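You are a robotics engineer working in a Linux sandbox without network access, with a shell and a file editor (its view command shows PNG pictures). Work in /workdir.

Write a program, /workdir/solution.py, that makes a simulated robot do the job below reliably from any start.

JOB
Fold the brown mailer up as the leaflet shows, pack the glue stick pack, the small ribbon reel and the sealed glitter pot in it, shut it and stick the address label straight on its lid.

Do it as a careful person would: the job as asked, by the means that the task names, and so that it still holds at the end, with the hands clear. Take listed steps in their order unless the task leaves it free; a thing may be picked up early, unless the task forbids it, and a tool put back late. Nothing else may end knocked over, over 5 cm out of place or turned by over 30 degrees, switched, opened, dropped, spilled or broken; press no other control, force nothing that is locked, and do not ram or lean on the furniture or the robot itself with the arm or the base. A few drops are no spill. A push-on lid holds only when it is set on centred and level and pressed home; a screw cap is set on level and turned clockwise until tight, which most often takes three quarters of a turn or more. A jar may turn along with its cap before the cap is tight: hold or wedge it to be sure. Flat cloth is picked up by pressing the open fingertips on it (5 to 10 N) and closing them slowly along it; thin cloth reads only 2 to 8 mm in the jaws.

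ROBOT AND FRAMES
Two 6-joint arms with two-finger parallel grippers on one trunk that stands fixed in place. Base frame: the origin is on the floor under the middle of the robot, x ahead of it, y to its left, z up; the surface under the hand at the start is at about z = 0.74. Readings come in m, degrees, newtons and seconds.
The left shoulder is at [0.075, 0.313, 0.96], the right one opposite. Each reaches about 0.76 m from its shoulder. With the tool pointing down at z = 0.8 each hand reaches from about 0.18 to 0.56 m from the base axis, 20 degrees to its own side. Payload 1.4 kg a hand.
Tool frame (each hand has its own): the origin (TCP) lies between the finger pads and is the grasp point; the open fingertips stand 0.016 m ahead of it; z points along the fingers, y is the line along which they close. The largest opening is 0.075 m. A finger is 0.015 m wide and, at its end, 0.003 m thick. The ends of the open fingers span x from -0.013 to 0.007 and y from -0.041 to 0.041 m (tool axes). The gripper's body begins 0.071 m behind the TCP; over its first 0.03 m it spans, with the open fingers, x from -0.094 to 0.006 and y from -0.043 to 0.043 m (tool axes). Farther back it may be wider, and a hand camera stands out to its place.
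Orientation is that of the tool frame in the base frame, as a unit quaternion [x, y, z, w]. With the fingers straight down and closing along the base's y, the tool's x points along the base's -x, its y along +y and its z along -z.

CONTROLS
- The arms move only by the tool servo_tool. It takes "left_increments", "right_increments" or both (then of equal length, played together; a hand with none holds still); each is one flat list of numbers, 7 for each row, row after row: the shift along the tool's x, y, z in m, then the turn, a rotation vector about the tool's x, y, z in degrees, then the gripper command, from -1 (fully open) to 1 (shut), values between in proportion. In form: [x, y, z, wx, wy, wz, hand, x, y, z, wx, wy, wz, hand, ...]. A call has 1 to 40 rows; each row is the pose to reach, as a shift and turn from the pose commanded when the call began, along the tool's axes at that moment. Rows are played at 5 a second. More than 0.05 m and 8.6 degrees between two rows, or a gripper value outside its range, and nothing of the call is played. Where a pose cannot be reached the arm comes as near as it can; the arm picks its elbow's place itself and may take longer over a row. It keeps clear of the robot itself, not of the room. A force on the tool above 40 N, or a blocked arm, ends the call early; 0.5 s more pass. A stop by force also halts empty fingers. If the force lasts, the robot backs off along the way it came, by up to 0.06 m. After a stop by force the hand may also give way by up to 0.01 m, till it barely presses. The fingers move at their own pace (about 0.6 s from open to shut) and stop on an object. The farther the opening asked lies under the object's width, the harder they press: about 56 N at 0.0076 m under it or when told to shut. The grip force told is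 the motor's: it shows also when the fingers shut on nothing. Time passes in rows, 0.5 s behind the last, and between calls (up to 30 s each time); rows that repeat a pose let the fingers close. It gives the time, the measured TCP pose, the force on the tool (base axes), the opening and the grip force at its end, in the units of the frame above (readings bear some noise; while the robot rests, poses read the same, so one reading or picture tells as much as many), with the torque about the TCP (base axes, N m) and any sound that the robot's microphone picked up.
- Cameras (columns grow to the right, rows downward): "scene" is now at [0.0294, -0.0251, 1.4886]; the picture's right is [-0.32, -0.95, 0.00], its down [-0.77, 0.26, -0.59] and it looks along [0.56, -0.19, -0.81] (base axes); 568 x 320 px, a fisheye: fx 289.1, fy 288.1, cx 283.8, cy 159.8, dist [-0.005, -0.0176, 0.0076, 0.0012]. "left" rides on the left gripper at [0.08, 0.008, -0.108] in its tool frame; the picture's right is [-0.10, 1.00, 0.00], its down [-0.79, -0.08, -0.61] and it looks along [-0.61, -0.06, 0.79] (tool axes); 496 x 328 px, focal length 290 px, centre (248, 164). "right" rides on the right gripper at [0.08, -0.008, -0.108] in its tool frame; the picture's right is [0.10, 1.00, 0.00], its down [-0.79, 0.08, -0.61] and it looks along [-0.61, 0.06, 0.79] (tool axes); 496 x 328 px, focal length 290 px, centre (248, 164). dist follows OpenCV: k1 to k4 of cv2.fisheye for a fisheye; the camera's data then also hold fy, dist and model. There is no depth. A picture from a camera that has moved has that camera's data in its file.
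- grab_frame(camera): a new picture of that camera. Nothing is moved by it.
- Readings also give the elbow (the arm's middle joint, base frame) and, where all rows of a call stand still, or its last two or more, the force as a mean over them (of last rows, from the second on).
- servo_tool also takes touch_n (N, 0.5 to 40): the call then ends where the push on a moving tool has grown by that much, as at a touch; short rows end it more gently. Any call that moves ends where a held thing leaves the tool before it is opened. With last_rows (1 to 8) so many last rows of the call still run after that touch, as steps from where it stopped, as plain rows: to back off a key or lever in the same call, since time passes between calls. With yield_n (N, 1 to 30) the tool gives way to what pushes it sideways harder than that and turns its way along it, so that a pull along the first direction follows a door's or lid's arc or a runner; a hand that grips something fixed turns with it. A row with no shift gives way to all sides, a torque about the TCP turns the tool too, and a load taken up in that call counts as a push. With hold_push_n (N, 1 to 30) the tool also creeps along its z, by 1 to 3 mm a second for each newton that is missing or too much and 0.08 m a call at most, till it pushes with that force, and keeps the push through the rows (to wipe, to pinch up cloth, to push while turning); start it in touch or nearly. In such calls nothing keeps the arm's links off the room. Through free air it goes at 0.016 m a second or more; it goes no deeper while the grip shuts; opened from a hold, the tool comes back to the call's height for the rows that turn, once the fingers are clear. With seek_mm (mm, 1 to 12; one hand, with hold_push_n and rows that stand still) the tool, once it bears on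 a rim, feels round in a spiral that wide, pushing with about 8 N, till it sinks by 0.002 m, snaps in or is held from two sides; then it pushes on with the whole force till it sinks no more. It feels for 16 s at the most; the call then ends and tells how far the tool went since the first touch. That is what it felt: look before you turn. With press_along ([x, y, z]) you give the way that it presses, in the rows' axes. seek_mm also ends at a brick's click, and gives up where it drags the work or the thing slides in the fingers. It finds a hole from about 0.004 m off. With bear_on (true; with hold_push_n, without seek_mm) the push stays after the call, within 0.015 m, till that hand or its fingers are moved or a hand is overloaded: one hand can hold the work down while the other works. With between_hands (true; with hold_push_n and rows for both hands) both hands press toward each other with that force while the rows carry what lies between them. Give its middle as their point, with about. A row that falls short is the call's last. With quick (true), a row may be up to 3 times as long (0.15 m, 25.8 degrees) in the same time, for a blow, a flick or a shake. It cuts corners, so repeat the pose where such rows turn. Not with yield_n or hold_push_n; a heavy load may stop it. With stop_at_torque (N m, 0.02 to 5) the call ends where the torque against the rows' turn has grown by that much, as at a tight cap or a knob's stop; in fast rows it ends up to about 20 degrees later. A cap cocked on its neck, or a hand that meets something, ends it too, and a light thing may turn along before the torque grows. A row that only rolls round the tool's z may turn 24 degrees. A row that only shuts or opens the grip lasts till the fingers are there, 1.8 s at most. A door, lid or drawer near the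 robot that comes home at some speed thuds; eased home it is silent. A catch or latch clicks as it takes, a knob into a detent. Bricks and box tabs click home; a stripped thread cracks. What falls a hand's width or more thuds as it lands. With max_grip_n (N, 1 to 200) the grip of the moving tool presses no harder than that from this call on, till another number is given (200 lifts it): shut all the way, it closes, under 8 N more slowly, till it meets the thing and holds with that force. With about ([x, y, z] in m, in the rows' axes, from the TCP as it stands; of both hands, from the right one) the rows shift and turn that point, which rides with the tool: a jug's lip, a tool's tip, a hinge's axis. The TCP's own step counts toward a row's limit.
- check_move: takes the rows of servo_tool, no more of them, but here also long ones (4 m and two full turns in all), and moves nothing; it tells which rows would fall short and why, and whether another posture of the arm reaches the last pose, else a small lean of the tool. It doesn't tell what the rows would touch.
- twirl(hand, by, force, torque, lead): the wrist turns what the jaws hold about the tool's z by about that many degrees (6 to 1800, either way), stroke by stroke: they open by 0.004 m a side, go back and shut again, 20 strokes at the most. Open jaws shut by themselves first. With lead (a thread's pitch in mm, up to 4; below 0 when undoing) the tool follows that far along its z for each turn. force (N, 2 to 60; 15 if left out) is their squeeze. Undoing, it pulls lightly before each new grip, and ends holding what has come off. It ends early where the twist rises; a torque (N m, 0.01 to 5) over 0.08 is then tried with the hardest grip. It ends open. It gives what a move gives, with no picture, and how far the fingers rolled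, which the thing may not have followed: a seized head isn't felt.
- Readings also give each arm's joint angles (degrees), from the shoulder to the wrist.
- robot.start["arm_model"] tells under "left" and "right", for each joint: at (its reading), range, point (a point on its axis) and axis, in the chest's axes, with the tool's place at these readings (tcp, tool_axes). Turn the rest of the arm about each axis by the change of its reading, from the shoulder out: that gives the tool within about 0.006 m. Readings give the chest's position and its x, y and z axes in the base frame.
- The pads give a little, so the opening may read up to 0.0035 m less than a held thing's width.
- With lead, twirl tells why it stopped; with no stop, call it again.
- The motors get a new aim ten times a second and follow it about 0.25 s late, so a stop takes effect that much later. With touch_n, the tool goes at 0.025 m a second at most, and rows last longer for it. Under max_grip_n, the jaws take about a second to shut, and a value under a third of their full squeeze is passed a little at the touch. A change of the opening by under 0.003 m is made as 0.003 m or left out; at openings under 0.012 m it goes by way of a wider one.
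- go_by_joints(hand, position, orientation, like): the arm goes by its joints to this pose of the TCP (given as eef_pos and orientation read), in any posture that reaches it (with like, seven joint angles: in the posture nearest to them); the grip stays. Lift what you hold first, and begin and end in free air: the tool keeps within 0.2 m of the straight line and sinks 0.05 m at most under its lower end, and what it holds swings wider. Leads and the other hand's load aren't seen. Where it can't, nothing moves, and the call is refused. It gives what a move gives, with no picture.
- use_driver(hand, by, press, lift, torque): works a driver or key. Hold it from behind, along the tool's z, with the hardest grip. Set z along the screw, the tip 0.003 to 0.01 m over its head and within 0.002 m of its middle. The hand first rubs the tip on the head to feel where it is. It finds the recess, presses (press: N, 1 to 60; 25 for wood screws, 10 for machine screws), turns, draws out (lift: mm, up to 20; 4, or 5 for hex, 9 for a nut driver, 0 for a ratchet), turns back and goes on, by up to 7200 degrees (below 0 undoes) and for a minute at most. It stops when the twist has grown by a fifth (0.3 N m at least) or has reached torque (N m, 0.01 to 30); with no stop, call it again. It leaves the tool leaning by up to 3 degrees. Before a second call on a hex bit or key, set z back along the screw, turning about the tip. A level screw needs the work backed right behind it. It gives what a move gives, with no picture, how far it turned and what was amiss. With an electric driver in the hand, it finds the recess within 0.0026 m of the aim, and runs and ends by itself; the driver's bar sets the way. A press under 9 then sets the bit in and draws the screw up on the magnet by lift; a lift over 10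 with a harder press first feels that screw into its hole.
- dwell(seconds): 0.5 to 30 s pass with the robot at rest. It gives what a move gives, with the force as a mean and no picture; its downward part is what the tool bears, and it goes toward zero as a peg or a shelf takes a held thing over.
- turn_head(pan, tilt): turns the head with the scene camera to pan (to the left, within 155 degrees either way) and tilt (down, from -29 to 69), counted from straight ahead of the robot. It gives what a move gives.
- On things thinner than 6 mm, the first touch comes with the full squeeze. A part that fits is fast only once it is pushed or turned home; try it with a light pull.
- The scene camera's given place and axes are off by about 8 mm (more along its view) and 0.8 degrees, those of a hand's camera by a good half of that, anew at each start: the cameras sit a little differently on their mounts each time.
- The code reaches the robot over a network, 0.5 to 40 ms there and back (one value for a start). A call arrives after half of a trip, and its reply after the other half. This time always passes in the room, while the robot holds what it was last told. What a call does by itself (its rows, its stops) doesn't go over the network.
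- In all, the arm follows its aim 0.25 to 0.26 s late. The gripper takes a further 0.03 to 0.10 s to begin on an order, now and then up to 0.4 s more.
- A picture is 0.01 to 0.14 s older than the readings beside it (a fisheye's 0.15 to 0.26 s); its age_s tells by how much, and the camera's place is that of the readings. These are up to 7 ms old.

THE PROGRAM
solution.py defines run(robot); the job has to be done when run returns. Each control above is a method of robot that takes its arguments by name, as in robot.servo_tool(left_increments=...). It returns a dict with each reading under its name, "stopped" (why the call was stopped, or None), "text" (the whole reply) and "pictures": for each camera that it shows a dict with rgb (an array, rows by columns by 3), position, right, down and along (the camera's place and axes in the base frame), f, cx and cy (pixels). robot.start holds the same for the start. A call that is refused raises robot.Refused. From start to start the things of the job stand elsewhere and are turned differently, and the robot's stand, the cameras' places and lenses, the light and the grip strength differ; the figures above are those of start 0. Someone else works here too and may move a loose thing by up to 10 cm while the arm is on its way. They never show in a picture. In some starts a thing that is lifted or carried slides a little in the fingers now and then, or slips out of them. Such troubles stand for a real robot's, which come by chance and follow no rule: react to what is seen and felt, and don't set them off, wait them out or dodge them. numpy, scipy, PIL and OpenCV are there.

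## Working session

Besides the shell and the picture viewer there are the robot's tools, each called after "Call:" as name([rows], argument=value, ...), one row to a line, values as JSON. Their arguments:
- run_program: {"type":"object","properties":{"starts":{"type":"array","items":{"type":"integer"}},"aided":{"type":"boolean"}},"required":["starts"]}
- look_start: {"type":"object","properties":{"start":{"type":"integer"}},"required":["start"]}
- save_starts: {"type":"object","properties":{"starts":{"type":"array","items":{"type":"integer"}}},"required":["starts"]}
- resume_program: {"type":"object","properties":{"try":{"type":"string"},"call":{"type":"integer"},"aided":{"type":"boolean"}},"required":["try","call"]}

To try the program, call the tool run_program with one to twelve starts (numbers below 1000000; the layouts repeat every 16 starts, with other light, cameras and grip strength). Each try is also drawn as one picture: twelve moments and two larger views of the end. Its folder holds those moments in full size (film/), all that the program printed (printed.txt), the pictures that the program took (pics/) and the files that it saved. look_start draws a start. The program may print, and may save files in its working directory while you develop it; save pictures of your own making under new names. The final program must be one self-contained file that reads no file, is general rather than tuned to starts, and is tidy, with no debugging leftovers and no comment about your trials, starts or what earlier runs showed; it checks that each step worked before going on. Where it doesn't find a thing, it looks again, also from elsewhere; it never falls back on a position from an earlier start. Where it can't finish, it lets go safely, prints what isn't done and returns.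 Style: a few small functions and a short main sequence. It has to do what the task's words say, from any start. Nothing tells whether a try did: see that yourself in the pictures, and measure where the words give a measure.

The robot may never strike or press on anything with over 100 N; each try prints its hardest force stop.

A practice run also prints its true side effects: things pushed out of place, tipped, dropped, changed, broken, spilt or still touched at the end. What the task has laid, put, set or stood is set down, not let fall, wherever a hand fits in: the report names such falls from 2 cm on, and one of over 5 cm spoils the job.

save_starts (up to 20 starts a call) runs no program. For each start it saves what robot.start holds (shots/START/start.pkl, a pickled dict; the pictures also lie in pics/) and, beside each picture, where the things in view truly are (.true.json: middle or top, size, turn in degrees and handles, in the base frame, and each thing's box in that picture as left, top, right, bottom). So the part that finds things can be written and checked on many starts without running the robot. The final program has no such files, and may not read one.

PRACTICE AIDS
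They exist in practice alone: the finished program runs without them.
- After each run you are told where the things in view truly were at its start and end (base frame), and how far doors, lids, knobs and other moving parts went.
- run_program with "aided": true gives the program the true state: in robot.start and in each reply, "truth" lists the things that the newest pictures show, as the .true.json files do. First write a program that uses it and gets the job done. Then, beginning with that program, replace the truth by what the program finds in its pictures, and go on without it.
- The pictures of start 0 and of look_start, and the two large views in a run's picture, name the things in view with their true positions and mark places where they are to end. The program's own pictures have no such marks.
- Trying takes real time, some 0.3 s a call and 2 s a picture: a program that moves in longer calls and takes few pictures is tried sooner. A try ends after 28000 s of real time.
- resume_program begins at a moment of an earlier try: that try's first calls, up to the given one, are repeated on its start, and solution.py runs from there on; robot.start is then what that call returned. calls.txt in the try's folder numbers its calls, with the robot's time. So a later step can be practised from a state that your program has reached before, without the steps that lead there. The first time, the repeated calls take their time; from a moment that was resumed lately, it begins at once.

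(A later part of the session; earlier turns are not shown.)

```bash
cd /workdir && cat src/70_fold.py src/75_sides.py
```

```text
# ---------------------------------------------------------------- bending creases

class Hinge:
    """A point of a crease, with the directions of its panel when flat and when folded square."""

    def __init__(self, rig, crease, at=0., angles=None):
        panel, known = PANELS[crease], rig.known
        R, t, _ = fold(known.pose, [(angles or {}).get(name, known.angle(name)) for name in CREASES])
        R, t = R[NAMES.index(panel.parent)], t[NAMES.index(panel.parent)]
        self.point = R @ (panel.crease + at * np.abs(np.cross(panel.way, Z))) + t
        self.flat, self.square = R @ panel.way, R @ Z
        self.crease, self.length = crease, np.ptp(panel.outline @ np.cross(panel.way, Z))

    def along(self, angle):
        return cosd(angle) * self.flat + sind(angle) * self.square

    def push(self, angle, radius, R, effort=1., gap=0., opening=0.):
        """The way in which a fingertip holds the panel at this angle from its outer side; of open fingers, the rear one."""
        normal = self.along(angle + 90)
        force = effort * CREASE_STIFFNESS * self.length * (0.45 * angle + 5.5) / radius * normal
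        way = touching(self.point + radius * self.along(angle) - (HALF_CARD + gap) * normal, R, normal, force)
        return way._replace(tip=way.tip - (opening / 2 + 0.003 * (opening > 0)) * self.outer(R), opening=opening)

    def outer(self, R):
        return R[:, 1] * np.sign(R[:, 1] @ self.flat)


CREASE_STIFFNESS = 0.0367  # N m per degree of spring-back and metre of crease
LEANING = 76               # the back wall rests at this angle till the side walls are rolled
KEPT = 0.6                 # the part of a bend that stays after it has been held


def bear(rig, hand, way, direction):
    """Push on along a direction till the soft arm has truly come to this way."""
    extra = 0.
    for _ in range(3):
        lack = (way.tip + FLEX * way.force - rig.pose(hand)[0]) @ direction
        if abs(lack) < 0.0015:
            break
        extra = np.clip(extra + 1.2 * lack, -0.025, 0.025)
        rig.move({hand: [way._replace(tip=way.tip + extra * direction)]})


def edge_way(hinge, angle, height=0., radius=0.156, force=0 * Z, step=0.012):
    """The way that puts the outer finger's pad at the front edge of the blank, as that turns about the back crease."""
    R = frame(-Z - np.tan(np.radians(6)) * hinge.flat, np.cross(Z, hinge.flat))
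    return Way(hinge.point + radius * hinge.along(angle) + (height - HALF_CARD) * Z - 0.015 * hinge.outer(R), R, 0.03, force, step)


def lift_edge(rig, hinge, newtons, top=60):
    """Press a pad against the edge and lead it up by friction; hold it there and let it spring back. Tells whether it came along."""
    way = lambda *args, **options: edge_way(hinge, *args, **options)
    rig.arrive({'left': [way(0, 0.09, 0.168, step=0.04), way(0, 0.012, 0.168, step=0.04)]})
    rig.move({'left': [way(0, -0.005, 0.168, step=0.004)]})
    floor = (rig.pose('left')[0] - way(0).tip)[2]
    held = lambda angle, lift, part=1: way(angle, floor, force=part * (lift * hinge.along(angle + 90) - newtons * hinge.along(angle)))
    ways = [way(0, floor, 0.168), way(0, floor - 0.001, 0.152, step=0.004), held(0, -1)]
    rig.move({'left': ways + [held(angle, 0.27 * newtons * min(1, angle / 20)) for angle in range(10, top + 1, 10)]})
    lifted = np.linalg.norm(rig.pose('left')[0] - way(0, floor, 0).tip) > 0.142
    if lifted:
        rig.wait(6)
    ways, off = [held(top * part, 2, easing) for part, easing in ((0.87, 0.7), (0.73, 0.4), (KEPT, 0))], way(KEPT * top, 0, 0.171)
    rig.arrive({'left': (ways if lifted else []) + [off, raised(off, 0.03)]})
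    return lifted


def start_back_wall(rig):
    """Hold the back wall down and lift the blank's front edge, which leaves the base standing off the table."""
    mailer, hinge = rig.mailer(), Hinge(rig, 'back', 0.03)
    hinge.flat = -hinge.flat
    hold = touching(mailer.at(0.03, 0.085, 0.003), mailer.tool(0, 30, 0))
    come_down(rig, {'right': hold})
    for newtons in 8, 8, 9, 7.5:
        try:
            press(rig, 'right', hold, 18)
            if rig.known.angle('back') > 18 or lift_edge(rig, hinge, newtons):
                break
        except Trouble:
            retreat(rig, 'left')
    let_go(rig, {'right': hold})
    rig.known.expect('back', 27, 8)


def bend(rig, hand, hinge, way, start, top, seconds=10):
    """Lead a panel along these ways to the top angle, hold it there, and let it spring back."""
    rig.move({hand: [way(angle, effort=min(1, (angle - start + 5) / 25)) for angle in np.linspace(start, top, 12)]})
    bear(rig, hand, way(top), hinge.along(top + 90))
    rig.wait(seconds)
    ways = [way(top - (1 - KEPT) * top * part, effort=1 - part) for part in np.linspace(0.2, 1, 5)]
    ways.append(way(KEPT * top, effort=0, gap=0.015))
    rig.arrive({hand: [*ways, backed(ways[-1], 0.07)]})
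    rig.known.expect(hinge.crease, KEPT * top, 6)


def bend_back_wall(rig, top=147):
    """Hold the base and push the back wall over from behind."""
    hold = touching(rig.mailer().at(0, -0.035, 0.003), rig.mailer().tool(0, -52, 0))
    come_down(rig, {'left': hold}, 0.12)
    press(rig, 'left', hold, 13)
    mailer, hinge, now = locate(rig), Hinge(rig, 'back'), rig.known.angle('back')

    def way(angle, effort=1., gap=0.):
        radius = np.interp(angle, (45, 70, 90, 110, 135), (0.18, 0.115, 0.09, 0.07, 0.056))
        R = mailer.tool(0, np.interp(angle, (38, 58, 112), (40, 62, 10)), 0)
        push = hinge.push(angle, radius, R, effort * np.interp(angle, (138, 148), (1, 1.7)), gap)
        return push._replace(force=push.force - np.interp(angle, (130, 145), (0.35, 0.1)) * np.linalg.norm(push.force) * hinge.along(angle))

    first = way(now, effort=0, gap=0.023)
    rig.arrive({'right': [backed(first, 0.12), backed(first, 0.04), first]})
    bend(rig, 'right', hinge, way, now, top)
    rig.arrive({'left': [hold._replace(step=0.02), backed(hold, 0.06)]})
    rig.known.expect('lid', 0, 4)
    for hand in SIDE:
        rig.known.expect(f'{hand} back ear', -25, 4)


def start_front_wall(rig):
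    """Put a finger under the front wall while the base stands off the table, press the base down and lift the wall a little."""
    mailer, hinge = rig.mailer(), Hinge(rig, 'front', 0.03)
    hold = touching(mailer.at(0.03, 0.01, 0.003), mailer.tool(0, 25, 0))
    under, lifting = (hinge.push(angle, 0.036, mailer.tool(0, -46, 0), effort) for angle, effort in ((32, 0), (40, 0.9)))
    rig.arrive({'left': [backed(under, 0.12), backed(under, 0.06), under], 'right': [raised(hold, h) for h in (0.09, 0.05, 0.03)]})
    press(rig, 'right', hold, 18)
    rig.move({'left': [lifting]})
    bear(rig, 'left', lifting, hinge.along(130))
    rig.wait(1)
    rig.arrive({'left': [under, backed(under, 0.07)]})
    let_go(rig, {'right': hold})
    rig.known.expect('front', 23, 6)


def carry(rig, goal):
    """Take the mailer by its standing flap and slide it to the goal."""
    start, back = rig.known.pose, rig.known.angle('back')
    places = [Place(pose) for pose in np.linspace(start, [*goal[:2], start[2] + wrap(goal[2] - start[2])], 7)]
    ways = [Way(place.at(0, 0.0515 + 0.177 * cosd(back), 0.177), place.tool(38, 0, 0), step=0.015) for place in places]
    first, last = ways[0]._replace(opening=OPEN), ways[-1]._replace(opening=0.04)
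    rig.arrive({'right': [backed(first, 0.05), first]})
    if rig.grip('right', 0) < 0.001:
        raise Trouble('the flap was missed')
    rig.move({'right': [way._replace(tip=way.tip + 0.004 * Z) for way in ways] + ways[-1:]})
    rig.grip('right', last.opening)
    rig.arrive({'right': [backed(last, 0.05)]})
    rig.known.reset(POSE, goal, (0.006, 0.006, 4))
    park(rig, 'right')


def nudge(rig, hand, hinge, radius, R, end):
    """Push a wall to an angle at which the friction of its crease will keep it."""
    start = rig.known.angle(hinge.crease)
    sense = np.sign(end - start)

    def way(angle, gap=0., moment=0.):
        normal = sense * hinge.along(angle + 90)
        return touching(hinge.point + radius * hinge.along(angle) - (HALF_CARD + gap) * normal, R, normal, moment / radius * normal)

    first, last = way(start, 0.024), way(end, 0, 0.12)
    rig.arrive({hand: [backed(first, 0.06), first]})
    rig.move({hand: [way(start), last]})
    rig.arrive({hand: [first, backed(first, 0.06)]})
    rig.known.expect(hinge.crease, end, 3)


def lean_lid(rig):
    hold = hold_base(rig, 'left', 12)
    nudge(rig, 'right', Hinge(rig, 'back', 0.05), 0.13, rig.mailer().tool(42, -30, 0), LEANING)
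    let_go(rig, {'left': hold})


def bend_front_wall(rig, top=146):
    """Hold the base and push the front wall over with the pad of an open hand."""
    mailer, hinge, now = rig.mailer(), Hinge(rig, 'front', 0.065), rig.known.angle('front')
    hold = touching(mailer.at(0.082, 0.022, 0.003), mailer.tool(32, -3, 179))

    def way(angle, **options):
        push = hinge.push(angle, 0.042, mailer.tool(-32, -28, 180), opening=np.interp(angle, (40, 110), (0.05, 0.02)), **options)
        return push._replace(tip=push.tip + 0.011 * (hinge.along(angle) - hinge.along(max(angle, 62))))

    first = way(now, effort=0)
    first = first._replace(tip=first.tip + 0.012 * hinge.flat)
    entry = [hold._replace(tip=hold.tip + mailer.axes @ shift) for shift in ((0.04, -0.02, 0.11), (0.008, -0.012, 0.045), (0, 0, 0.012))]
    rig.arrive({'right': entry, 'left': [raised(first, h) for h in (0.1, 0.05, 0.02)]})
    press(rig, 'right', hold, 20)
    rig.move({'left': [first._replace(step=0.004)]})
    bend(rig, 'left', hinge, way, now, top)
    rig.arrive({'right': [hold._replace(step=0.02), *entry[1::-1]]})
    for hand in SIDE:
        rig.known.expect(f'{hand} front ear', -17, 4)


def hold_base(rig, hand, newtons=18):
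    """Press the middle of the base down, from the hand's own side."""
    mailer = rig.mailer(hand)
    hold = touching(mailer.at(0.02, 0.005, 0.003), mailer.tool(35, -20, -10))
    come_down(rig, {hand: hold})
    return press(rig, hand, hold, newtons)


def bend_ear(rig, hand, wall, top=148):
    """Push an ear round its crease, low down so that its wall isn't bent back."""
    mailer, ear = rig.mailer(hand), f'{hand} {wall} ear'
    hinge, now = Hinge(rig, ear, 0.061 if wall == 'back' else -0.061), rig.known.angle(ear)
    tools = ((35, 0, 260), (30, -33, 207)) if wall == 'back' else ((16, -20, 220), (31, 4, 210))

    def way(angle, effort=1., gap=0.):
        push = hinge.push(angle, 0.036, mailer.tool(*between(angle, (-25, 140), tools)), 0.65 * effort, gap)
        return push._replace(force=push.force - effort * (angle > 90) * Z)

    first = way(now, effort=0, gap=0.016)
    rig.arrive({hand: [backed(first, 0.1), backed(first, 0.04), first]})
    bend(rig, hand, hinge, way, now, top)


def square_walls(rig):
    """Push the back and front walls upright against their ears, with the base held."""
    mailer = rig.mailer()
    beside = Way(mailer.at(0.17, 0.02, 0.16), mailer.tool(40, 0, 0))
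    rig.arrive({'right': [beside]})
    nudge(rig, 'right', Hinge(rig, 'back', 0.108), 0.112, beside.R, 97)
    rig.arrive({'right': [beside]})
    nudge(rig, 'right', Hinge(rig, 'front', 0.068), 0.044, mailer.tool(30, -14, 0), 96)
    for wall in 'front', 'back':
        rig.known.expect(wall, 89, 2)


# ---------------------------------------------------------------- rolling the side walls

def jaws(mailer, inner, outer, push=(0, 0), v=-11, forward=29):
    """The way that puts the two fingertips at these places (u, w, in mm) and pushes with this force (u, w)."""
    (u, w), (du, dw) = np.add(inner, outer) / 2000, np.subtract(outer, inner)
    return Way(mailer.at(u, v / 1000, w), mailer.tool(np.degrees(np.arctan2(-dw, du)), -forward, 270), np.hypot(du, dw) / 1000,
               push[0] * mailer.u + push[1] * Z, 0.01)


def start_side(rig, hand):
    """Hold a side wall down and tip the mailer toward it by the front wall, which leaves the side standing off the table."""
    mailer, lifter, hinge = rig.mailer(hand), OTHER[hand], Hinge(rig, f'{hand} outer')
    hold = touching(mailer.at(0.13, -0.025, 0.003), mailer.tool(25, -32, 270))
    turns = [spin(angle * np.cross(Z, mailer.u)) for angle in np.linspace(0, 40, 6)]
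    for lean in 40, 47:
        tip, R = mailer.at(-0.045, -0.0515, 0.033), mailer.tool(-lean, 0, 180)
        ways = [Way(hinge.point + turn @ (tip - hinge.point), turn @ R, step=0.015) for turn in turns]
        if rig.reaches(lifter, ways):
            break
    beside = ways[0]._replace(opening=0.035)
    rig.arrive({hand: [raised(hold, 0.09), raised(hold, 0.012)], lifter: [raised(beside, 0.07), beside]})
    press(rig, hand, hold, 15)
    if rig.grip(lifter, 0) < 0.001:
        raise Trouble('the front wall was missed')
    rig.move({lifter: [way._replace(force=Z) for way in ways]})
    rig.wait(10)
    rig.move({lifter: ways[:2:-1]})
    let_go(rig, {hand: hold})
    rig.move({lifter: ways[2::-1]})
    rig.grip(lifter, beside.opening)
    let_go(rig, {lifter: beside}, 0.07)
    rig.known.expect(hinge.crease, 23, 5)


def raise_side(rig, hand):
    """Put a pad under the edge of the side wall and lift it nearly upright."""
    over = lambda mailer: Way(mailer.at(0.176, -0.02, 0.012), mailer.tool(8, -20, 270), 0.06)
    rig.arrive({hand: [raised(over(rig.mailer(hand)), 0.09)]})
    rig.glance(hand)
    mailer, hinge = rig.mailer(hand), Hinge(rig, f'{hand} outer', -0.02)

    def way(angle, lean, opening, newtons=1.5):
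        R, normal = mailer.tool(lean, -20, 270), hinge.along(angle + 90)
        pad = hinge.point + 0.092 * hinge.along(angle) - (HALF_CARD + 0.0165 * np.tan(np.radians(max(0, 90 - lean - angle)))) * normal
        return Way(pad - opening / 2 * hinge.outer(R), R, opening, newtons * normal, 0.012)

    rig.arrive({hand: [raised(over(mailer), 0.012)]})
    rig.move({hand: [way(22, 22, 0.06, 0), way(30, 32, 0.055), way(45, 35, 0.045), way(60, 25, 0.035), way(78, 5, 0.03), way(60, 25, 0.03, 0.5)]})


def crease_top(rig, hand):
    """Take the inner wall up to the outer one between the jaws, and bend the stiff crease there alone."""
    mailer, hinge = rig.mailer(hand), Hinge(rig, f'{hand} outer', -0.024)

    def way(outer, top, depth, opening=0., newtons=0.):
        tip = hinge.point + 0.053 * hinge.along(outer) + depth * hinge.along(outer + top)
        return Way(tip, mailer.tool(90 - outer - top, -20, 270), opening, newtons * hinge.along(outer + 90), 0.01)

    rig.move({hand: [way(42, 4, 0.03, 0.03), way(42, 2, 0.0025, 0.03)]})
    if rig.grip(hand, 0) < 0.001:
        raise Trouble('the side wall was missed')
    for outer, top, n in (34, 20, -1.5), (24, 45, -2.5), (14, 78, -2.5):
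        rig.move({hand: [way(outer, top, 0.003, 0, n)]})
    rig.move({hand: [way(40, 42, 0.003)]})
    rig.grip(hand, 0.025)
    rig.arrive({hand: [way(40, 42, 0.07, 0.025)]})
    rig.known.expect(f'{hand} outer', 40, 5)
    rig.known.expect(f'{hand} top', 42, 3)


def roll_side(rig, hand):
    """Lead the inner wall over the ears and down, till its foot is between the jaws."""
    mailer = rig.mailer(hand)
    way = lambda *args: jaws(mailer, *args)
    first = way((186, 48), (195, 44))
    rig.arrive({hand: [raised(first, 0.065), first]})
    rig.move({hand: [way((160, 57), (170, 52)), way((135, 74), (153, 66)), way((108, 80), (140, 60), (-1, -0.5)), way((84, 68), (142, 26), (-1, -2))]})
    for step in (way((68, 70), (107, 36), (-2, -2)), way((54, 68), (91, 38), (-3, -2)), way((49, 52), (91, 30), (-1, -4)),
                 way((49, 30), (91, 22), (0, -3.5)), way((49, 14), (91, 14), (0, -2))):
        rig.move({hand: [step]})
        if (rig.pose(hand)[0] - step.tip) @ mailer.u > 0.02:
            raise Trouble('the side wall jammed')


def seat_tab(rig, hand):
    """Pinch the inner wall's foot to the outer wall, then draw it down so that its tab enters the slot. Tells where the wall stands."""
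    mailer = rig.mailer(hand)
    way = lambda *args: jaws(mailer, *args)
    for push in (6, -7), (7, -9), (5, -11):
        shut, drawn = way((81, 15), (91, 15))._replace(opening=0.), way((81, 13), (97, 13), push)
        step_through(rig, hand, [way((60, 14), (91, 14)), shut])
        wall = (rig.pose(hand)[0] - mailer.origin) @ mailer.u - 0.001
        step_through(rig, hand, [drawn._replace(opening=0.), drawn, way((77, 11), (93, 11))])
        if rig.clicks:
            break
    last = way((72, 11), (98, 11))
    rig.grip(hand, last.opening)
    rig.arrive({hand: [backed(last, 0.075)]})
    return wall


def click_tab(rig, hand, wall):
    mailer = rig.mailer(hand)
    top = touching(mailer.at(wall - 0.001, -0.005, 0.058), mailer.tool(0, -29, 270))
    rig.arrive({hand: [raised(top, 0.025), raised(top, 0.012)]})
    press(rig, hand, top, 9)
    let_go(rig, {hand: top}, 0.04)
```

```bash
cd /workdir && cat src/80_lid.py src/89_job.py src/90_main.py dev/debug.py dev/full.py
```

```text
# ---------------------------------------------------------------- the lid

def hold_middle(rig, hand):
    """Press the base down between the folded wings."""
    mailer = rig.mailer(hand)
    hold = touching(mailer.at(0.003, 0.012, 0.003), mailer.tool(25, -25, 0))
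    rig.arrive({hand: [backed(hold, 0.16), backed(hold, 0.07), raised(hold, 0.012)]})
    return press(rig, hand, hold, 18)


def trace(rig, hand, ways, farther=0.02):
    """Go through these ways, each time making up for what the soft arm fell short of the one before, but by only so much in x."""
    extra = 0 * Z
    for way in ways:
        rig.move({hand: [way._replace(tip=way.tip + extra)]})
        extra = np.clip(extra + 0.7 * (way.tip + FLEX * way.force - rig.pose(hand)[0]), -0.02, (farther, 0.02, 0.02))


def bend_wing(rig, hand):
    """Push a wing round with one finger, while the lid leans forward under the push, and pinch it flat against the lid."""
    mailer, wing = rig.mailer(hand), f'{hand} wing'

    def way(angle, opening, effort=0., gap=0.):
        effort *= np.clip((angle - rig.known.angle(wing)) / 25, 0, 1)
        lean, radius = between(angle, (45, 70, 95, 145), ((11, 0.035), (6, 0.031), (0, 0.029), (0, 0.035)))
        push = Hinge(rig, wing, 0.153, {'lid': rig.known.angle('lid') + lean * min(1, effort)}).push(angle, radius, R, effort, gap)
        return push._replace(tip=push.tip + opening / 2 * R[:, 1] * np.sign(R[:, 1] @ mailer.v), opening=opening, step=0.015)

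    for turn in 0, 5, 10:
        R = mailer.tool(45, -0.7 * turn, 180 + 1.4 * turn)
        if rig.reaches(hand, [way(0, 0.05), way(170, 0.)], 6):
            break
    rig.arrive({hand: [backed(way(0, 0.05, gap=0.016), 0.09)]})
    rig.glance(hand)
    rig.arrive({hand: [way(0, 0.05, gap=0.016)]})
    trace(rig, hand, [way(angle, 0.05, effort) for angle, effort in ((15, 1.8), (30, 1.4), (43, 1.2), (56, 1), (70, 0.9), (85, 0.8), (100, 0.7))], 0.004)
    step_through(rig, hand, [way(120, 0.04, 0.4), way(145, 0.028), way(165, 0.014), way(168, 0.)])
    last = way(85, 0.05, gap=0.012)
    step_through(rig, hand, [way(145, 0.03), way(115, 0.045), last])
    rig.arrive({hand: [backed(last, 0.08)]})
    rig.known.expect(wing, 90, 3)


def hold_wall(rig, hand, newtons):
    """Press on the top of a side wall, clear of the lid."""
    aim = lambda mailer: touching(mailer.at(0.086, -0.02, 0.056), mailer.tool(32, -10, 270))
    rig.arrive({hand: [backed(aim(rig.mailer(hand)), 0.1), backed(aim(rig.mailer(hand)), 0.05)]})
    rig.glance(hand)
    hold = aim(rig.mailer(hand))
    rig.arrive({hand: [raised(hold, 0.012)]})
    rig.move({hand: [hold._replace(step=0.004), raised(hold, -0.004)._replace(step=0.004), hold._replace(force=-newtons * Z, step=0.012)]})
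    if rig.pose(hand)[0][2] < hold.tip[2] - 0.02:
        raise Trouble('the finger slid off the side wall')
    return hold._replace(force=-newtons * Z, step=0.012)


def tilted(mailer, forward):
    """A tool that closes along v and leans to its own side, turned forward about the lid's crease."""
    return spin(forward * np.cross(mailer.v, Z)) @ mailer.tool(34, 0, 0)


def bend_flap(rig, hand):
    """Take the tuck flap between the jaws and turn it forward, while the lid leans back to make room for the arm."""
    def way(lid, flap, effort=0., opening=0.):
        hinge = Hinge(rig, 'flap', 0, {'lid': lid})
        return Way(hinge.point + 0.012 * hinge.along(flap), tilted(rig.mailer(hand), lid + flap), opening, -4 * effort * hinge.square, 0.015)

    first, last = way(rig.known.angle('lid'), rig.known.angle('flap'), opening=0.05), way(-40, 57, opening=0.03)
    rig.arrive({hand: [backed(first, 0.06), first]})
    if rig.grip(hand, 0) < 0.001:
        raise Trouble('the flap was missed')
    rig.move({hand: [way(0, 20, 0.7), way(-15, 60, 1), way(-42, 85, 1), way(-70, 100, 1)]})
    rig.wait(10)
    rig.move({hand: [way(-55, 80, 0.5), last._replace(opening=0.)]})
    rig.grip(hand, last.opening)
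    rig.arrive({hand: [backed(last, 0.08)]})
    rig.known.expect('lid', -36, 5)
    rig.known.expect('flap', 57, 6)


def astride(rig, lid, flap, closing=0., inward=0., gap=0.):
    """The way that puts one fingertip on the flap and the other on the lid, or level behind it, and turns the lid with a force."""
    hinge = Hinge(rig, 'flap', -0.04, {'lid': lid})
    front = hinge.point + 0.034 * hinge.along(flap) - (HALF_CARD + gap) * hinge.along(flap + 90)
    across = hinge.point - 0.025 * hinge.flat - HALF_CARD * hinge.square - front
    across = max(0.012, across @ rig.mailer().v) * rig.mailer().v + max(0, across[2]) * Z
    R = tilted(rig.mailer(), max(np.degrees(np.arcsin(unit(across)[2])), 5 - 0.6 * lid))
    return Way(front + across / 2 - 0.004 * R[:, 2], R, np.linalg.norm(across), closing * hinge.square - inward * hinge.flat, 0.015)


def tuck_flap(rig):
    """Lower the lid by its flap, pinch the corner between them, and carry it down till the flap is inside the front wall."""
    way = lambda *args: astride(rig, *args)
    lid, flap = rig.known.angle('lid'), rig.known.angle('flap')
    first, last = way(lid, flap, 0, 0, 0.022), on_lid(rig, 72, 8, 0.05, 6)
    rig.arrive({'right': [backed(first, 0.07), first]})
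    lowering = [((lid - 12) / 2, flap + 3, 0.4, 0.2), (-12, 63, 0.5, 0.3), (8, 72, 0.5, 1), (22, 85, 0.5, 1.7), (24, 105, 0, 2.5),
                (27, 122, 0.5, 2.5), (40, 123, 1.5, 2.5), (52, 123, 1.5, 2.5), (62, 123, 1.5, 2.5)]
    trace(rig, 'right', [way(*stage) for stage in lowering if stage[0] > lid or stage[1] > 100])
    step_through(rig, 'right', [way(67, 123, 2.5, 2.5), on_lid(rig, 68, 40, 0.033, 4), on_lid(rig, 69, 20, 0.035, 5), last])
    if rig.pose('right')[0][2] < last.tip[2] - 0.018:
        raise Trouble('the flap slipped away')


def on_lid(rig, lid, forward, opening, newtons):
    """The way in which the rear fingertip presses the lid down at this angle."""
    hinge, R = Hinge(rig, 'flap', -0.04, {'lid': lid}), tilted(rig.mailer(), forward)
    across = R[:, 1] * np.sign(R[:, 1] @ rig.mailer().v)
    return Way(hinge.point - 0.023 * hinge.flat - HALF_CARD * hinge.square - opening / 2 * across - 0.004 * R[:, 2], R, opening, -newtons * Z, 0.012)


def press_lid(rig):
    last = on_lid(rig, 90, 8, 0.05, 13)
    step_through(rig, 'right', [on_lid(rig, 82, 8, 0.05, 8), last])
    rig.wait(10)
    let_go(rig, {'right': last}, 0.06)
    rig.known.expect('lid', 91, 3)
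    rig.known.expect('flap', 90, 3)


# ---------------------------------------------------------------- the job

def first_place(room):
    """Where the blank is to lie across the table, with room for a hand at its front edge."""
    return room.place_for(np.vstack([RIM_POINT[OUTER, :2], [(u, -0.14) for u in (-0.06, -0.01, 0.04)]]), np.array([0.38, 0.03, 180]), 0.35)


def second_place(room):
    """Where the mailer is to face the robot, with room for its side walls, its open lid and the hands."""
    needed = [(u, v) for u in np.linspace(-0.208, 0.24, 12) for v in np.arange(-0.06, 0.11, 0.02)] + [(u, 0.19) for u in np.arange(-0.08, 0.1, 0.02)]
    return room.place_for(np.array(needed), np.array([0.405, -0.04, -90]), 0.39)


def get_ready(rig):
    """Find the blank and the free room on the table, and learn the errors of both arms."""
    park(rig, *SIDE, wide=True)
    rig.known.state[POSE] = 0.42, -0.05, 0
    view = find_mailer(rig, range(0, 360, 5))
    rig.room = Room(rig.known.state, view)
    for hand in SIDE:
        calibrate(rig, hand)


def start_walls(rig):
    """Turn the blank so that it lies between the hands, and give its back and front creases a first bend."""
    if rig.known.angle('back') < 12:
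        turn_flat_blank(rig, first_place(rig.room))
    start_back_wall(rig)
    start_front_wall(rig)


def fold_back_wall(rig):
    if rig.known.angle('back') < 80:
        bend_back_wall(rig)


def face_mailer(rig):
    """Turn the mailer's front to the robot, in a place with room on both sides."""
    goal = second_place(rig.room)
    if misses(rig.known.pose, goal) > 0.015:
        carry(rig, goal)


def fold_front_wall(rig):
    if rig.known.angle('back') > LEANING + 6:
        lean_lid(rig)
    if rig.known.angle('front') < 78:
        bend_front_wall(rig)


def fold_ears(rig, hand):
    hold = hold_base(rig, OTHER[hand], 20)
    for wall in 'back', 'front':
        if rig.known.angle(f'{hand} {wall} ear') < 70:
            bend_ear(rig, hand, wall)
    let_go(rig, {OTHER[hand]: hold})


def roll_wall(rig, hand):
    """Raise a side wall, roll its inner wall over the ears and press the tab home, unless it has clicked and stands."""
    angle = lambda panel: rig.known.angle(f'{hand} {panel}')
    if angle('outer') < 80 or not rig.clicks:
        hold, rig.clicks = hold_base(rig, OTHER[hand], 17), 0
        if angle('outer') < 80 and angle('top') + max(0, angle('inner')) < 30:
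            raise_side(rig, hand)
            crease_top(rig, hand)
        if angle('outer') < 80 and hand == 'right':
            square_walls(rig)
        roll_side(rig, hand)
        click_tab(rig, hand, seat_tab(rig, hand))
        let_go(rig, {OTHER[hand]: hold})
    for panel in 'outer', 'top', 'inner':
        rig.known.expect(f'{hand} {panel}', 90 if rig.clicks else 55, 1)
    if not rig.clicks:
        raise Trouble('the tab did not click')


def fold_wing(rig, hand):
    hold = hold_middle(rig, OTHER[hand])
    bend_wing(rig, hand)
    rig.arrive({OTHER[hand]: [hold._replace(force=0 * Z, step=0.02), backed(hold, 0.07), backed(hold, 0.16)]})


def fold_flap(rig):
    hold = hold_wall(rig, 'left', 14)
    bend_flap(rig, 'right')
    let_go(rig, {'left': hold}, 0.03)


def pack(rig, thing):
    if 'left' not in rig.load or rig.width('left') < 0.01:
        slipped = rig.load.pop('left', None)
        park(rig, 'left', wide=True)
        seen, mailer = search(rig, thing, [0.45, 0.2, TABLE + 0.022], 0.38), rig.mailer()
        if slipped and np.all(np.abs((seen.centre - mailer.origin) @ mailer.axes[:, :2]) < [0.08, 0.05]):
            return
        pick(rig, thing, seen)
    lay_in(rig, thing)


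def shut(rig):
    hold = hold_wall(rig, 'left', 18)
    tuck_flap(rig)
    let_go(rig, {'left': hold}, 0.03)
    park(rig, 'left')
    press_lid(rig)


def stick_label(rig):
    if 'right' not in rig.load and not label_on_lid(rig):
        peel_label(rig)
    if 'right' in rig.load:
        lay_label(rig, *line_up_label(rig))
    rub_label(rig)
    if not label_on_lid(rig):
        raise Trouble('the label is not on the lid')


# Each step names the creases that are measured after it, with the least angles that they have to show.
TRIES = 4
Step = namedtuple('Step', 'name action arguments goals')
JOB = [
    Step('finding the blank', get_ready, (), {}),
    Step('starting the walls', start_walls, (), {'back': 20, 'front': 10}),
    Step('folding the back wall', fold_back_wall, (), {'back': 80}),
    Step('turning the mailer', face_mailer, (), {'back': 70}),
    Step('folding the front wall', fold_front_wall, (), {'back': 60, 'front': 78}),
    *(Step(f'folding the {hand} ears', fold_ears, (hand,), {'back': 60, 'front': 70, f'{hand} back ear': 70, f'{hand} front ear': 70})
      for hand in ('left', 'right')),
    *(step for hand in ('right', 'left') for step in (
        Step(f'starting the {hand} wall', start_side, (hand,), {f'{hand} outer': 14}),
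        Step(f'rolling the {hand} wall', roll_wall, (hand,), {f'{hand} outer': 80, f'{hand} inner': 70}))),
    *(Step(f'folding the {hand} wing', fold_wing, (hand,), {'lid': -60, f'{hand} wing': 80}) for hand in ('right', 'left')),
    Step('folding the tuck flap', fold_flap, (), {'lid': -60, 'flap': 35}),
    *(Step(f'packing the {thing.name}', pack, (thing,), {'lid': -80, 'flap': 20}) for thing in (PACK, REEL, POT)),
    Step('shutting the lid', shut, (), {'lid': 85}),
    Step('sticking the label on', stick_label, (), {'lid': 85})]


def carry_out(rig, step):
    """Do a step and look whether it worked; if not, back off and do it again."""
    trouble = None
    for _ in range(TRIES):
        try:
            if trouble:
                retreat(rig, *SIDE)
                survey(rig, step.goals)
            step.action(rig, *step.arguments)
            survey(rig, step.goals)
            for crease, least in step.goals.items():
                if rig.known.angle(crease) < least:
                    raise Trouble(f'the {crease} did not stay bent')
            return
        except (Trouble, ValueError, rig.robot.Refused) as error:
            trouble = error
    raise Trouble(trouble)


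def leave(rig):
    """Put back what is still held, and take both hands out of the way."""
    retreat(rig, *SIDE)
    for hand, (taken, _) in rig.load.items():
        park(rig, hand)
        rig.arrive({hand: [raised(taken, 0.07)._replace(opening=0.), raised(taken, 0.003)._replace(opening=0., step=0.01)]})
        rig.grip(hand, taken.opening, max_grip_n=200)
        rig.arrive({hand: [backed(taken, 0.07)]})
    park(rig, *SIDE, wide=True)


def run(robot):
    rig, undone = Rig(robot), list(JOB)
    try:
        while undone:
            carry_out(rig, undone[0])
            undone.pop(0)
    except Trouble as trouble:
        print(f'Gave up because {trouble}. Not done:', ', '.join(step.name for step in undone))
    try:
        leave(rig)
    except Trouble as trouble:
        print(f'The hands may not be clear: {trouble}')


# ================================================================ DEBUG (not part of the final program)
import pickle, time, traceback, os, glob, builtins
np.set_printoptions(precision=1, suppress=True, linewidth=200)
_log = open('log.txt', 'w', buffering=1)
def log(*a, **k): builtins.print(*a, file=_log, **k)
def fmt(v): return '(' + ' '.join(f'{x:.0f}' for x in v) + ')'
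def short(n): return n.replace('brown mailer ', '').replace(' wall', '').replace('lid wing', 'wing').replace('tuck ', '')
def tiny(n): return n.replace('right ', 'R').replace('left ', 'L').replace(' ear', 'E')
class Proxy:
    def __init__(s, robot): s.r = robot; s.start = robot.start; s.Refused = robot.Refused; s.calls = 0; s.T = {}; s.seen = []; s.note(robot.start); s.t0 = time.time(); s.time = 0
    def note(s, r):
        if r.get('truth'): s.seen = [short(t['name']) for t in r['truth']]
        for t in r.get('truth') or []: s.T[short(t['name'])] = t
        s.time = r.get('time_s', 0)
    def __getattr__(s, name):
        def call(**kw):
            s.calls += 1; r = getattr(s.r, name)(**kw); s.note(r)
            extra = [l for l in r.get('text', '').split('\n') if l and not l.startswith(('left_', 'right_', 'time_s', 'chest', 'head', 'left joints', 'right joints', 'stops so far'))]
            if extra and name != 'grab_frame': log('   >>', ' | '.join(extra)[:300])
            return r
        return call
    shown = {}
    def changed(s):
        o = [n for n in sorted(s.T) if 'now' in s.T[n] and abs(s.T[n]['now'] - s.shown.get(n, 0)) > 0.9]
        s.shown.update({n: s.T[n]['now'] for n in o})
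        return ' '.join(f"{tiny(n)}={s.T[n]['now']:.0f}" for n in o)
    def angles(s):
        m = s.T.get('brown mailer')
        if not m: return ''
        return f"{fmt(1000 * np.array(m['centre']))} {m['yaw']:.0f} t{m['tilt']} " + s.changed()
_move, _view, _take, _wait = Rig.move, Rig.view, Estimate.take_in, Rig.wait
_shots = []
def _dbg_move(rig, paths, *a, **k):
    who = [f.name for f in traceback.extract_stack()[:-1] if not f.name.startswith(('_', '<')) and f.name not in ('step_through', 'move', 'arrive', 'trace')][-1]
    try: _move(rig, paths, *a, **k)
    except Trouble as t:
        log('   !!', t, {h: [round(rig.command(h, w)[1]) for w in ws] for h, ws in paths.items()}); raise
    finally:
        m = rig.mailer(); o = f'{rig.robot.calls} {who}:'
        for h, ws in paths.items():
            tip = rig.pose(h)[0]
            o += f" {h[0]}{fmt(m.axes.T @ (tip - m.origin) * 1000)} e{fmt(m.axes.T @ (tip - ws[-1].tip) * 1000)} F{fmt(m.axes.T @ rig.reply[h + '_contact_force'])} w{rig.width(h) * 1000:.0f}" + (f"/{rig.reply[h + '_finger_force']:.0f}N" if rig.reply[h + '_finger_force'] > 1 and rig.width(h) > 0.0008 else '')
        if who != 'park': log(o, '|', rig.robot.angles())
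_grip = Rig.grip
def _dbg_grip(rig, hand, opening, **k):
    w = _grip(rig, hand, opening, **k); m = rig.mailer()
    log(f"{rig.robot.calls} grip {hand[0]}{fmt(m.axes.T @ (rig.pose(hand)[0] - m.origin) * 1000)} F{fmt(m.axes.T @ rig.reply[hand + '_contact_force'])} w{w * 1000:.1f}/{rig.reply[hand + '_finger_force']:.0f}N |", rig.robot.angles()); return w
Rig.grip = _dbg_grip
def _dbg_wait(rig, s):
    _wait(rig, s)
    if s > 0.6: log(rig.robot.calls, 'wait', s, '|', rig.robot.angles())
def _dbg_view(rig, camera):
    t = dict(rig.robot.T); v = _view(rig, camera); global _rig; _rig = rig
    pickle.dump(dict(name=camera, picture=v.picture, poses=v.poses, openings=v.openings, state=rig.known.state.copy(), covariance=rig.known.covariance.copy(), truth=dict(rig.robot.T), seen=rig.robot.seen), open(f'view{rig.robot.calls:04d}.pkl', 'wb'))
    return v
def _dbg_take(known, view, *a):
    before = known.state.copy(); ok = _take(known, view, *a); f = support(known.state, view); o = ''
    if view.name in SIDE:
        rel = lambda st: Place(st[POSE]).axes.T @ (as_it_is(view.name, st[ARM[view.name]], *view.poses[view.name])[0] - Place(st[POSE]).origin) * 1000
        o = f'dtip{fmt(rel(known.state) - rel(before))}'
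    log(f'{_rig.robot.calls}   look {view.name} {"ok" if ok else "FAIL"} n{len(f)} {f.mean() if len(f) else 0:.2f} {o} {fmt(known.pose * [1000, 1000, 1])}', ' '.join(f'{tiny(c)}={known.angle(c):.0f}~{known.spread(c):.0f}' for c in CREASES if abs(known.angle(c)) > 2.5), '|', _rig.robot.angles())
    return ok
Rig.move, Rig.view, Estimate.take_in, Rig.wait = _dbg_move, _dbg_view, _dbg_take, _dbg_wait
def mark(rig, name):
    pickle.dump(dict(calls=rig.robot.calls, T=rig.robot.T, state=rig.known.state, covariance=rig.known.covariance, rig={k: v for k, v in vars(rig).items() if k not in ('robot', 'reply', 'known', 'room', 'last', 'load')}, room=vars(rig.room) if getattr(rig, 'room', None) else None), open(f'mark_{name}.pkl', 'wb'))
    log(f'== {name}: call {rig.robot.calls}, t={rig.robot.time:.0f} s, real {time.time() - rig.robot.t0:.0f} s')
def begin(robot, run=None, name=None):
    rig = Rig(Proxy(robot))
    if run:
        d = pickle.load(open(glob.glob(f'/workdir/runs/{run}*/mark_{name}.pkl')[0], 'rb'))
        if d.get('room'): rig.room = Room.__new__(Room); vars(rig.room).update(d['room'])
        vars(rig).update(d['rig']); rig.known.state, rig.known.covariance, rig.robot.calls = d['state'], d['covariance'], d['calls']; rig.robot.T = {**d['T'], **rig.robot.T}
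    return rig
def run(robot):
    try: test(robot)
    except Exception: log(traceback.format_exc()[-900:])
def cheat(rig):
    for c in CREASES:
        t = rig.robot.T.get(c) or rig.robot.T.get(c.replace(' top', ' top'))
        if t and 'now' in t: rig.known.expect(c, t['now'], 1.5)
TRUE = {'glue stick pack': 'glue stick pack', 'ribbon reel': 'small ribbon reel', 'glitter pot': 'sealed glitter pot', 'label': 'address label'}
_spot = Rig.spot
def _dbg_spot(rig, camera, thing, *a, **k):
    s = _spot(rig, camera, thing, *a, **k); t = rig.robot.T.get(TRUE[thing.name])
    log(f'{rig.robot.calls}   spot {camera} {thing.name}:', s and f'{fmt(s.centre * 1000)} y{s.yaw:.1f} f{s.fit:.2f}', t and f"| {fmt(np.array(t['centre']) * 1000)} y{t['yaw']:.0f} t{t['tilt']}")
    if CHEAT and t and camera != 'scene' and thing in (REEL, POT) and (not s or np.linalg.norm((s.centre - t['centre'])[:2]) > 0.015):
        log('   CHEAT spot'); m = rig.robot.T['brown mailer']; s = Sight(np.array(t['centre']) + np.r_[rig.known.pose[:2] - m['centre'][:2], 0], 0., 1.)
    return s
Rig.spot = _dbg_spot
_spot_label = Rig.spot_label
def _dbg_spot_label(rig, camera, *a, **k):
    s = _spot_label(rig, camera, *a, **k); t = rig.robot.T.get('address label')
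    log(f'{rig.robot.calls}   spot {camera} label:', s and f'{fmt(s.centre * 1000)} y{s.yaw:.1f} f{s.fit:.2f}', t and f"| {fmt(np.array(t['centre']) * 1000)} y{t['yaw']:.0f} t{t['tilt']}")
    return s
Rig.spot_label = _dbg_spot_label
def items(rig):
    m = rig.robot.T.get('brown mailer')
    if m:
        p = Place([*m['centre'][:2], m['yaw']])
        log('   items', ' '.join(f"{k.split()[-1]}{fmt(p.axes.T @ (t['centre'] - p.origin) * 1000)} y{wrap(t['yaw'] - m['yaw']):.0f} t{t['tilt']}" for k in TRUE.values() for t in [rig.robot.T.get(k)] if t))

CHEAT = False
_survey = survey
def survey(rig, creases):
    before = {c: rig.known.angle(c) for c in creases}; t0 = time.process_time()
    _survey(rig, creases); T = rig.robot.T
    log(f'{rig.robot.calls} SURVEY', ' '.join(f"{tiny(c)} {before[c]:.0f}>{rig.known.angle(c):.0f}/{T.get(c, {}).get('now', np.nan):.0f}" for c in creases), f'cpu{time.process_time() - t0:.1f}')
    pickle.dump(dict(creases=list(creases), before=before), open(f'survey{rig.robot.calls:04d}.pkl', 'wb'))
    if CHEAT:
        for c in CREASES:
            if 'now' in T.get(c, {}) and abs(T[c]['now'] - rig.known.angle(c)) > 8 and c in creases: log('   CHEAT', c); rig.known.expect(c, T[c]['now'], 2)
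_retreat = retreat
def retreat(rig, *hands):
    import sys
    log('   TROUBLE', sys._getframe(1).f_locals.get('trouble', 'inner')); _retreat(rig, *hands)
def go(robot, run=None, first=0, last=99):
    rig = begin(robot, run, f's{first}') if run else begin(robot)
    for k, step in list(enumerate(JOB, -1))[first + bool(run):last + 1]:
        log('--', k, step.name); carry_out(rig, step); mark(rig, f's{k + 1}')
        if 'pack' in step.name or 'label' in step.name: items(rig)
    leave(rig); log('ALL DONE')
TRIES = 3
def test(robot): go(robot)
```

```bash
cd /workdir && cp -r src src_ctx15 && cat dev/dry2.py && cat dev/kit.py && cat dev/ed.py && cat sm.sh lg.sh
```

```text
"""Dry run: adaptation angles, arm-arm margins and clearance from the layout's things."""
exec(open('/workdir/dev/dry.py').read().split("if __name__")[0])
L=pickle.load(open('/workdir/dev/layouts.pkl','rb'))
def room_of(s):
    fs=sorted(glob.glob(f'/workdir/runs/*_start{s}/mark_s0.pkl'))
    if fs:
        d=pickle.load(open(fs[-1],'rb')); v=load_view(sorted(glob.glob(fs[-1][:-11]+'view*'))[0])[0]; return Room(d['state'],v),d['state']
    r=pickle.load(open(f'/workdir/shots/{s}/start.pkl','rb')); v=view_of(dict(read=r,cam='scene',pic=r['pictures']['scene'])); k=Estimate(); m=L[s]['brown mailer']
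    k.reset(POSE,[*m['centre'][:2],m['yaw']],(.01,.01,3)); k.take_in(v); return Room(k.state,v),k.state
def report(rig,rec,room=None,layout=None):
    adapt={}; arm={}; hit={}
    for step,who,hands,a,b,ang,pose in rec:
        key=('L' if 'left' in step else 'R' if 'right' in step else '')+who
        rig.known.state[POSE]=pose; c=dict(b)
        for h in hands:
            try: c[h]=rig.adapted(h,b[h]); adapt[key+':'+h[0]]=max(adapt.get(key+':'+h[0],0),np.linalg.norm(spin_between(b[h].R,c[h].R)))
            except Trouble: adapt[key+':'+h[0]]=99
            if room is not None and 'pack' not in step and 'label' not in step:
                for t in .33,.66,1:
                    B=hand_balls(a[h].tip+(b[h].tip-a[h].tip)*t,a[h].R@spin(spin_between(a[h].R,c[h].R)*t),b[h].opening); up=B[:,2]-TABLE
                    g=np.hypot(room.clearance(B),np.maximum(0,up-np.where(B[:,1]<pose[1],0.075,0.012)))-B[:,3]
                    if g.min()<0.012: k=key+':'+h[0]+('F' if B[g.argmin(),1]<pose[1] else 'B'); hit[k]=min(hit.get(k,1),g.min())
                    for n in 'glue stick pack','small ribbon reel','sealed glitter pot':
                        it=L[layout][n]; d=Place([*it['centre'][:2],it['yaw']]); q=(B[:,:3]-d.origin)@d.axes
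                        flat=np.hypot(*np.maximum(0,np.abs(q[:,:2])-np.array(it['size'][:2])/2).T) if 'pack' in n else np.maximum(0,np.hypot(*q[:,:2].T)-it['size'][0]/2)
                        g=np.hypot(flat,np.maximum(0,B[:,2]-it['foot_top_z'][1]))-B[:,3]
                        if g.min()<0.012: k=key+':'+h[0]+n.split()[-1]; hit[k]=min(hit.get(k,1),g.min())
        if np.linalg.norm(c['left'].tip-c['right'].tip)<0.35:
            C={h:forward(h,rig.command(h,w)[0]) for h,w in c.items()}; Bc={h:arm_balls(h,*C[h][:2],0.) for h in c}
            g=min(1000*np.linalg.norm(C['left'][3][4]-C['right'][3][4])-155,1000*min(np.min(np.linalg.norm(Bc[p][-12:,None,:3]-Bc[q][None,18:,:3],axis=2)-Bc[q][None,18:,3]) for p,q in (('left','right'),('right','left')))-75)
            arm[key]=min(arm.get(key,99),g)
    print('  adapt',' '.join(f'{k}={v:.0f}' for k,v in adapt.items() if v>3),'| arm',' '.join(f'{k}={v:.0f}' for k,v in arm.items() if v<0),'| hit',' '.join(f'{k}={1000*v:.0f}' for k,v in hit.items() if v<0.006))
if __name__=='__main__':
    if sys.argv[1]=='grid':
        for spec in sys.argv[2:]:
            x,y,x1,y1=map(float,spec.split(',')); print(spec); report(*dry(x,y,(x1,y1,178)))
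    else:
        for s in map(int,sys.argv[1:]):
            room,state=room_of(s); g1,g2=first_place(room),second_place(room); print(s,g1[:2],g2[:2]); report(*dry(*g2[:2],g1,(L[s%16]['address label']['centre'],L[s%16]['address label']['yaw'])),room,s%16)
exec(open('/workdir/dev/lib.py').read())
DIST=[cv2.distanceTransform(np.uint8(np.pad(PANEL_MAP,200,constant_values=-1)!=k),cv2.DIST_L2,5)/1000 for k in range(len(NAMES))]
def panel_distance(k,P):
    c=np.int32(np.clip(np.round(P[:,:2]*1000+500),0,999))
    return np.hypot(DIST[k][c[:,1],c[:,0]],np.abs(P[:,2]-0.0015))-0.0015
def tiny(n): return n.replace('right ', 'R').replace('left ', 'L').replace(' ear', 'E')
import functools,itertools
@functools.lru_cache(None)
def finger_points(opening):
    """surface points of both fingers, tip frame (mm)"""
    P=[]
    for d in np.arange(0,72,3.):
        t=np.interp(d,(0,20,40,65,72),(3,8,16,27,30)); x0=max(-10-d,-80)
        for x in np.linspace(x0,5,max(3,int((5-x0)/4))):
            tt=t*np.interp(x,(x0,x0+1+0.4*d),(0.5,1))
            for y in np.linspace(0,tt,max(2,int(tt/4))): P+=[(x,s*(y+500*opening),-d) for s in (-1,1)]
    return np.array(P)/1000
def solids(hand,way):
    B=arm_balls(hand,way.tip,way.R,way.opening)[18:]
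    F=way.tip+finger_points(way.opening)@way.R.T
    return np.vstack([np.c_[F,np.zeros(len(F))],B]),len(F)
def angles_of(d): return [d.get(n,d.get(n.split(' ',1)[-1] if ' ' in n else n,0)) for n in CREASES]
def gaps(rig,ways,ang,skip=(),near_tip=0.0):
    g={}; R,t,_=fold(rig.known.pose,angles_of(ang)); S={}
    for h,w in ways.items():
        S[h],nf=solids(h,w); s=S[h]; k=h[0]+':'
        g[k+'joint']=rig.command(h,w)[1]
        g[k+'stand']=1000*np.min(np.hypot(np.maximum(s[:,0]-0.15,0),np.maximum(s[:,2]-0.85,0))-s[:,3])-15
        far=np.linalg.norm(s[:,:3]-w.tip,axis=1)>0.03+w.opening/2
        g[k+'table']=1000*np.min(s[far,2]-s[far,3]-TABLE)
        for n,Q,tt in zip(NAMES,R,t):
            if (h[0],n) in skip: continue
            d=panel_distance(NAMES.index(n),(s[:,:3]-tt)@Q)-s[:,3]
            if n=='base' or abs(Q[2,2])>0.999 and abs(tt[2]-TABLE)<0.004: continue
            g[k+tiny(n)]=1000*d.min()
    if len(S)==2:
        a,b=[np.vstack([x[:-29:9],x[-29:]]) for x in S.values()]; D=np.linalg.norm(a[:,None,:3]-b[None,:,:3],axis=2)-a[:,None,3]-b[None,:,3]; g['hands']=1000*D.min()
        C={h:forward(h,rig.command(h,w)[0]) for h,w in ways.items()}
        g['j5']=1000*np.linalg.norm(C['left'][3][4]-C['right'][3][4])-155
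        Bc={h:arm_balls(h,*C[h][:2],0.) for h in ways}
        g['wrists']=1000*min(np.min(np.linalg.norm(Bc[a][-12:,None,:3]-Bc[b][None,18:,:3],axis=2)-Bc[b][None,18:,3]) for a,b in (('left','right'),('right','left')))-75
    return g
def worst(gs,k=5):
    m={}
    for g in gs:
        for n,v in g.items(): m[n]=min(m.get(n,1e9),v)
    return ' '.join(f'{n}={v:.0f}' for v,n in sorted((v,n) for n,v in m.items())[:k])
def score(gs): return min(min(g.values()) for g in gs)
def draw(rig,ways,ang,views=((-90,0),(0,0),(-90,89)),sc=900,size=(330,330)):
    out=[]; R,t,_=fold(rig.known.pose,angles_of(ang)); c=rig.mailer().at(0,0,0.09)
    for az,el in views:
        f=-np.array([cosd(el)*sind(az),cosd(el)*cosd(az),sind(el)]); r=unit(np.cross(f,Z)); d=np.cross(f,r); im=np.full((*size[::-1],3),255,np.uint8)
        px=lambda P:(np.c_[(P-c)@r,(P-c)@d]*sc+np.array(size)/2).astype(np.int32)
        for n,Q,tt in zip(NAMES,R,t): cv2.polylines(im,[px(PANELS[n].outline@Q.T+tt)],True,(20,90,160),1,cv2.LINE_AA)
        for (h,w),col in zip(ways.items(),((200,0,0),(0,150,0))):
            S=solids(h,w)[0]
            for q,s in zip(px(S[:,:3]),S[:,3]): cv2.circle(im,tuple(int(v) for v in q),int(s*sc),col,1,cv2.LINE_AA)
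        out.append(im)
    return out
def posed(x=0.39,y=-0.03,yaw=-90,**ang):
    rig=fake_rig(); rig.known.state[POSE]=x,y,yaw; rig.known.state[ANGLES]=angles_of({k.replace('_',' '):v for k,v in ang.items()}); return rig
def envelope(rig,hand,way):
    """clearance from things beside the blank: low on the left, feeder on the right"""
    s=solids(hand,way)[0]; m=rig.mailer(); q=(s[:,:3]-m.origin)@m.axes
    return 1000*min(np.min(np.hypot(np.maximum(0.25-q[:,0],0),np.maximum(q[:,2]-0.078,0))-s[:,3]),np.min(np.hypot(np.maximum(q[:,0]+0.22,0),np.maximum(q[:,2]-0.04,0))-s[:,3]))
def intrusion(rig,hand,way,ang,name,side=-1,beyond=0.012):
    """signed clearance (mm) of the finger, but for its tip, from the given side of a panel"""
    R,t,_=fold(rig.known.pose,angles_of(ang)); k=NAMES.index(name); s=solids(hand,way)[0]
    s=s[(np.linalg.norm(s[:,:3]-way.tip,axis=1)>beyond+way.opening/2)&(s[:,3]==0)]; P=(s[:,:3]-t[k])@R[k]
    over=(panel_at(P)==k)&(side*(P[:,2]-0.0015)>-0.02)
    return 1000*np.min(side*(P[over,2]-0.0015)-0.0015,initial=0.05)
def optimise(f,x0,sig,n=300,seed=0):
    rng=np.random.default_rng(seed); x=np.array(x0,float); best=f(x)
    for i in range(n):
        y=x+np.array(sig)*rng.normal(size=len(x))*(rng.random(len(x))<0.5)*(1-0.8*i/n); v=f(y)
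        if v>best: x,best=y,v
    return x,best
def soft(gs):
    m={}
    for g in gs:
        for n,v in g.items(): m[n]=min(m.get(n,1e9),v)
    v=np.array(list(m.values())); return -4*np.log(np.exp(-np.clip(v,-100,60)/4).sum())
def sub(f,a,b,n=1):
    f=f if '/' in f else __import__('glob').glob(f'/workdir/src/{f}*')[0]
    s=open(f).read(); assert a in s,(f,a[:70]); open(f,'w').write(s.replace(a,b,n))
def cut(f,a,b,new):
    f=f if '/' in f else __import__('glob').glob(f'/workdir/src/{f}*')[0]
    s=open(f).read(); i=s.index(a); j=s.index(b,i) if b else len(s); open(f,'w').write(s[:i]+new+s[j:])
#!/bin/bash
# summary of a multi-start run
for d in $(ls -d /workdir/runs/${1}_* | sort -V); do echo "## $(basename $d) $(grep '^==' $d/log.txt | tail -1)"; grep -E "TROUBLE|!!|^[A-Za-z<].*(Error|Trouble|Slip)|ALL DONE" $d/log.txt | cut -c1-${2:-110}; done
#!/bin/bash
d=/workdir/runs/${1}; [ -d $d ] || d=$(ls -d /workdir/runs/${1}* | tail -1); echo $d; cat $d/log.txt | sed -E "s/ 74[01]\) / /; s/ t0 / /" | cut -c1-${2:-150}
```

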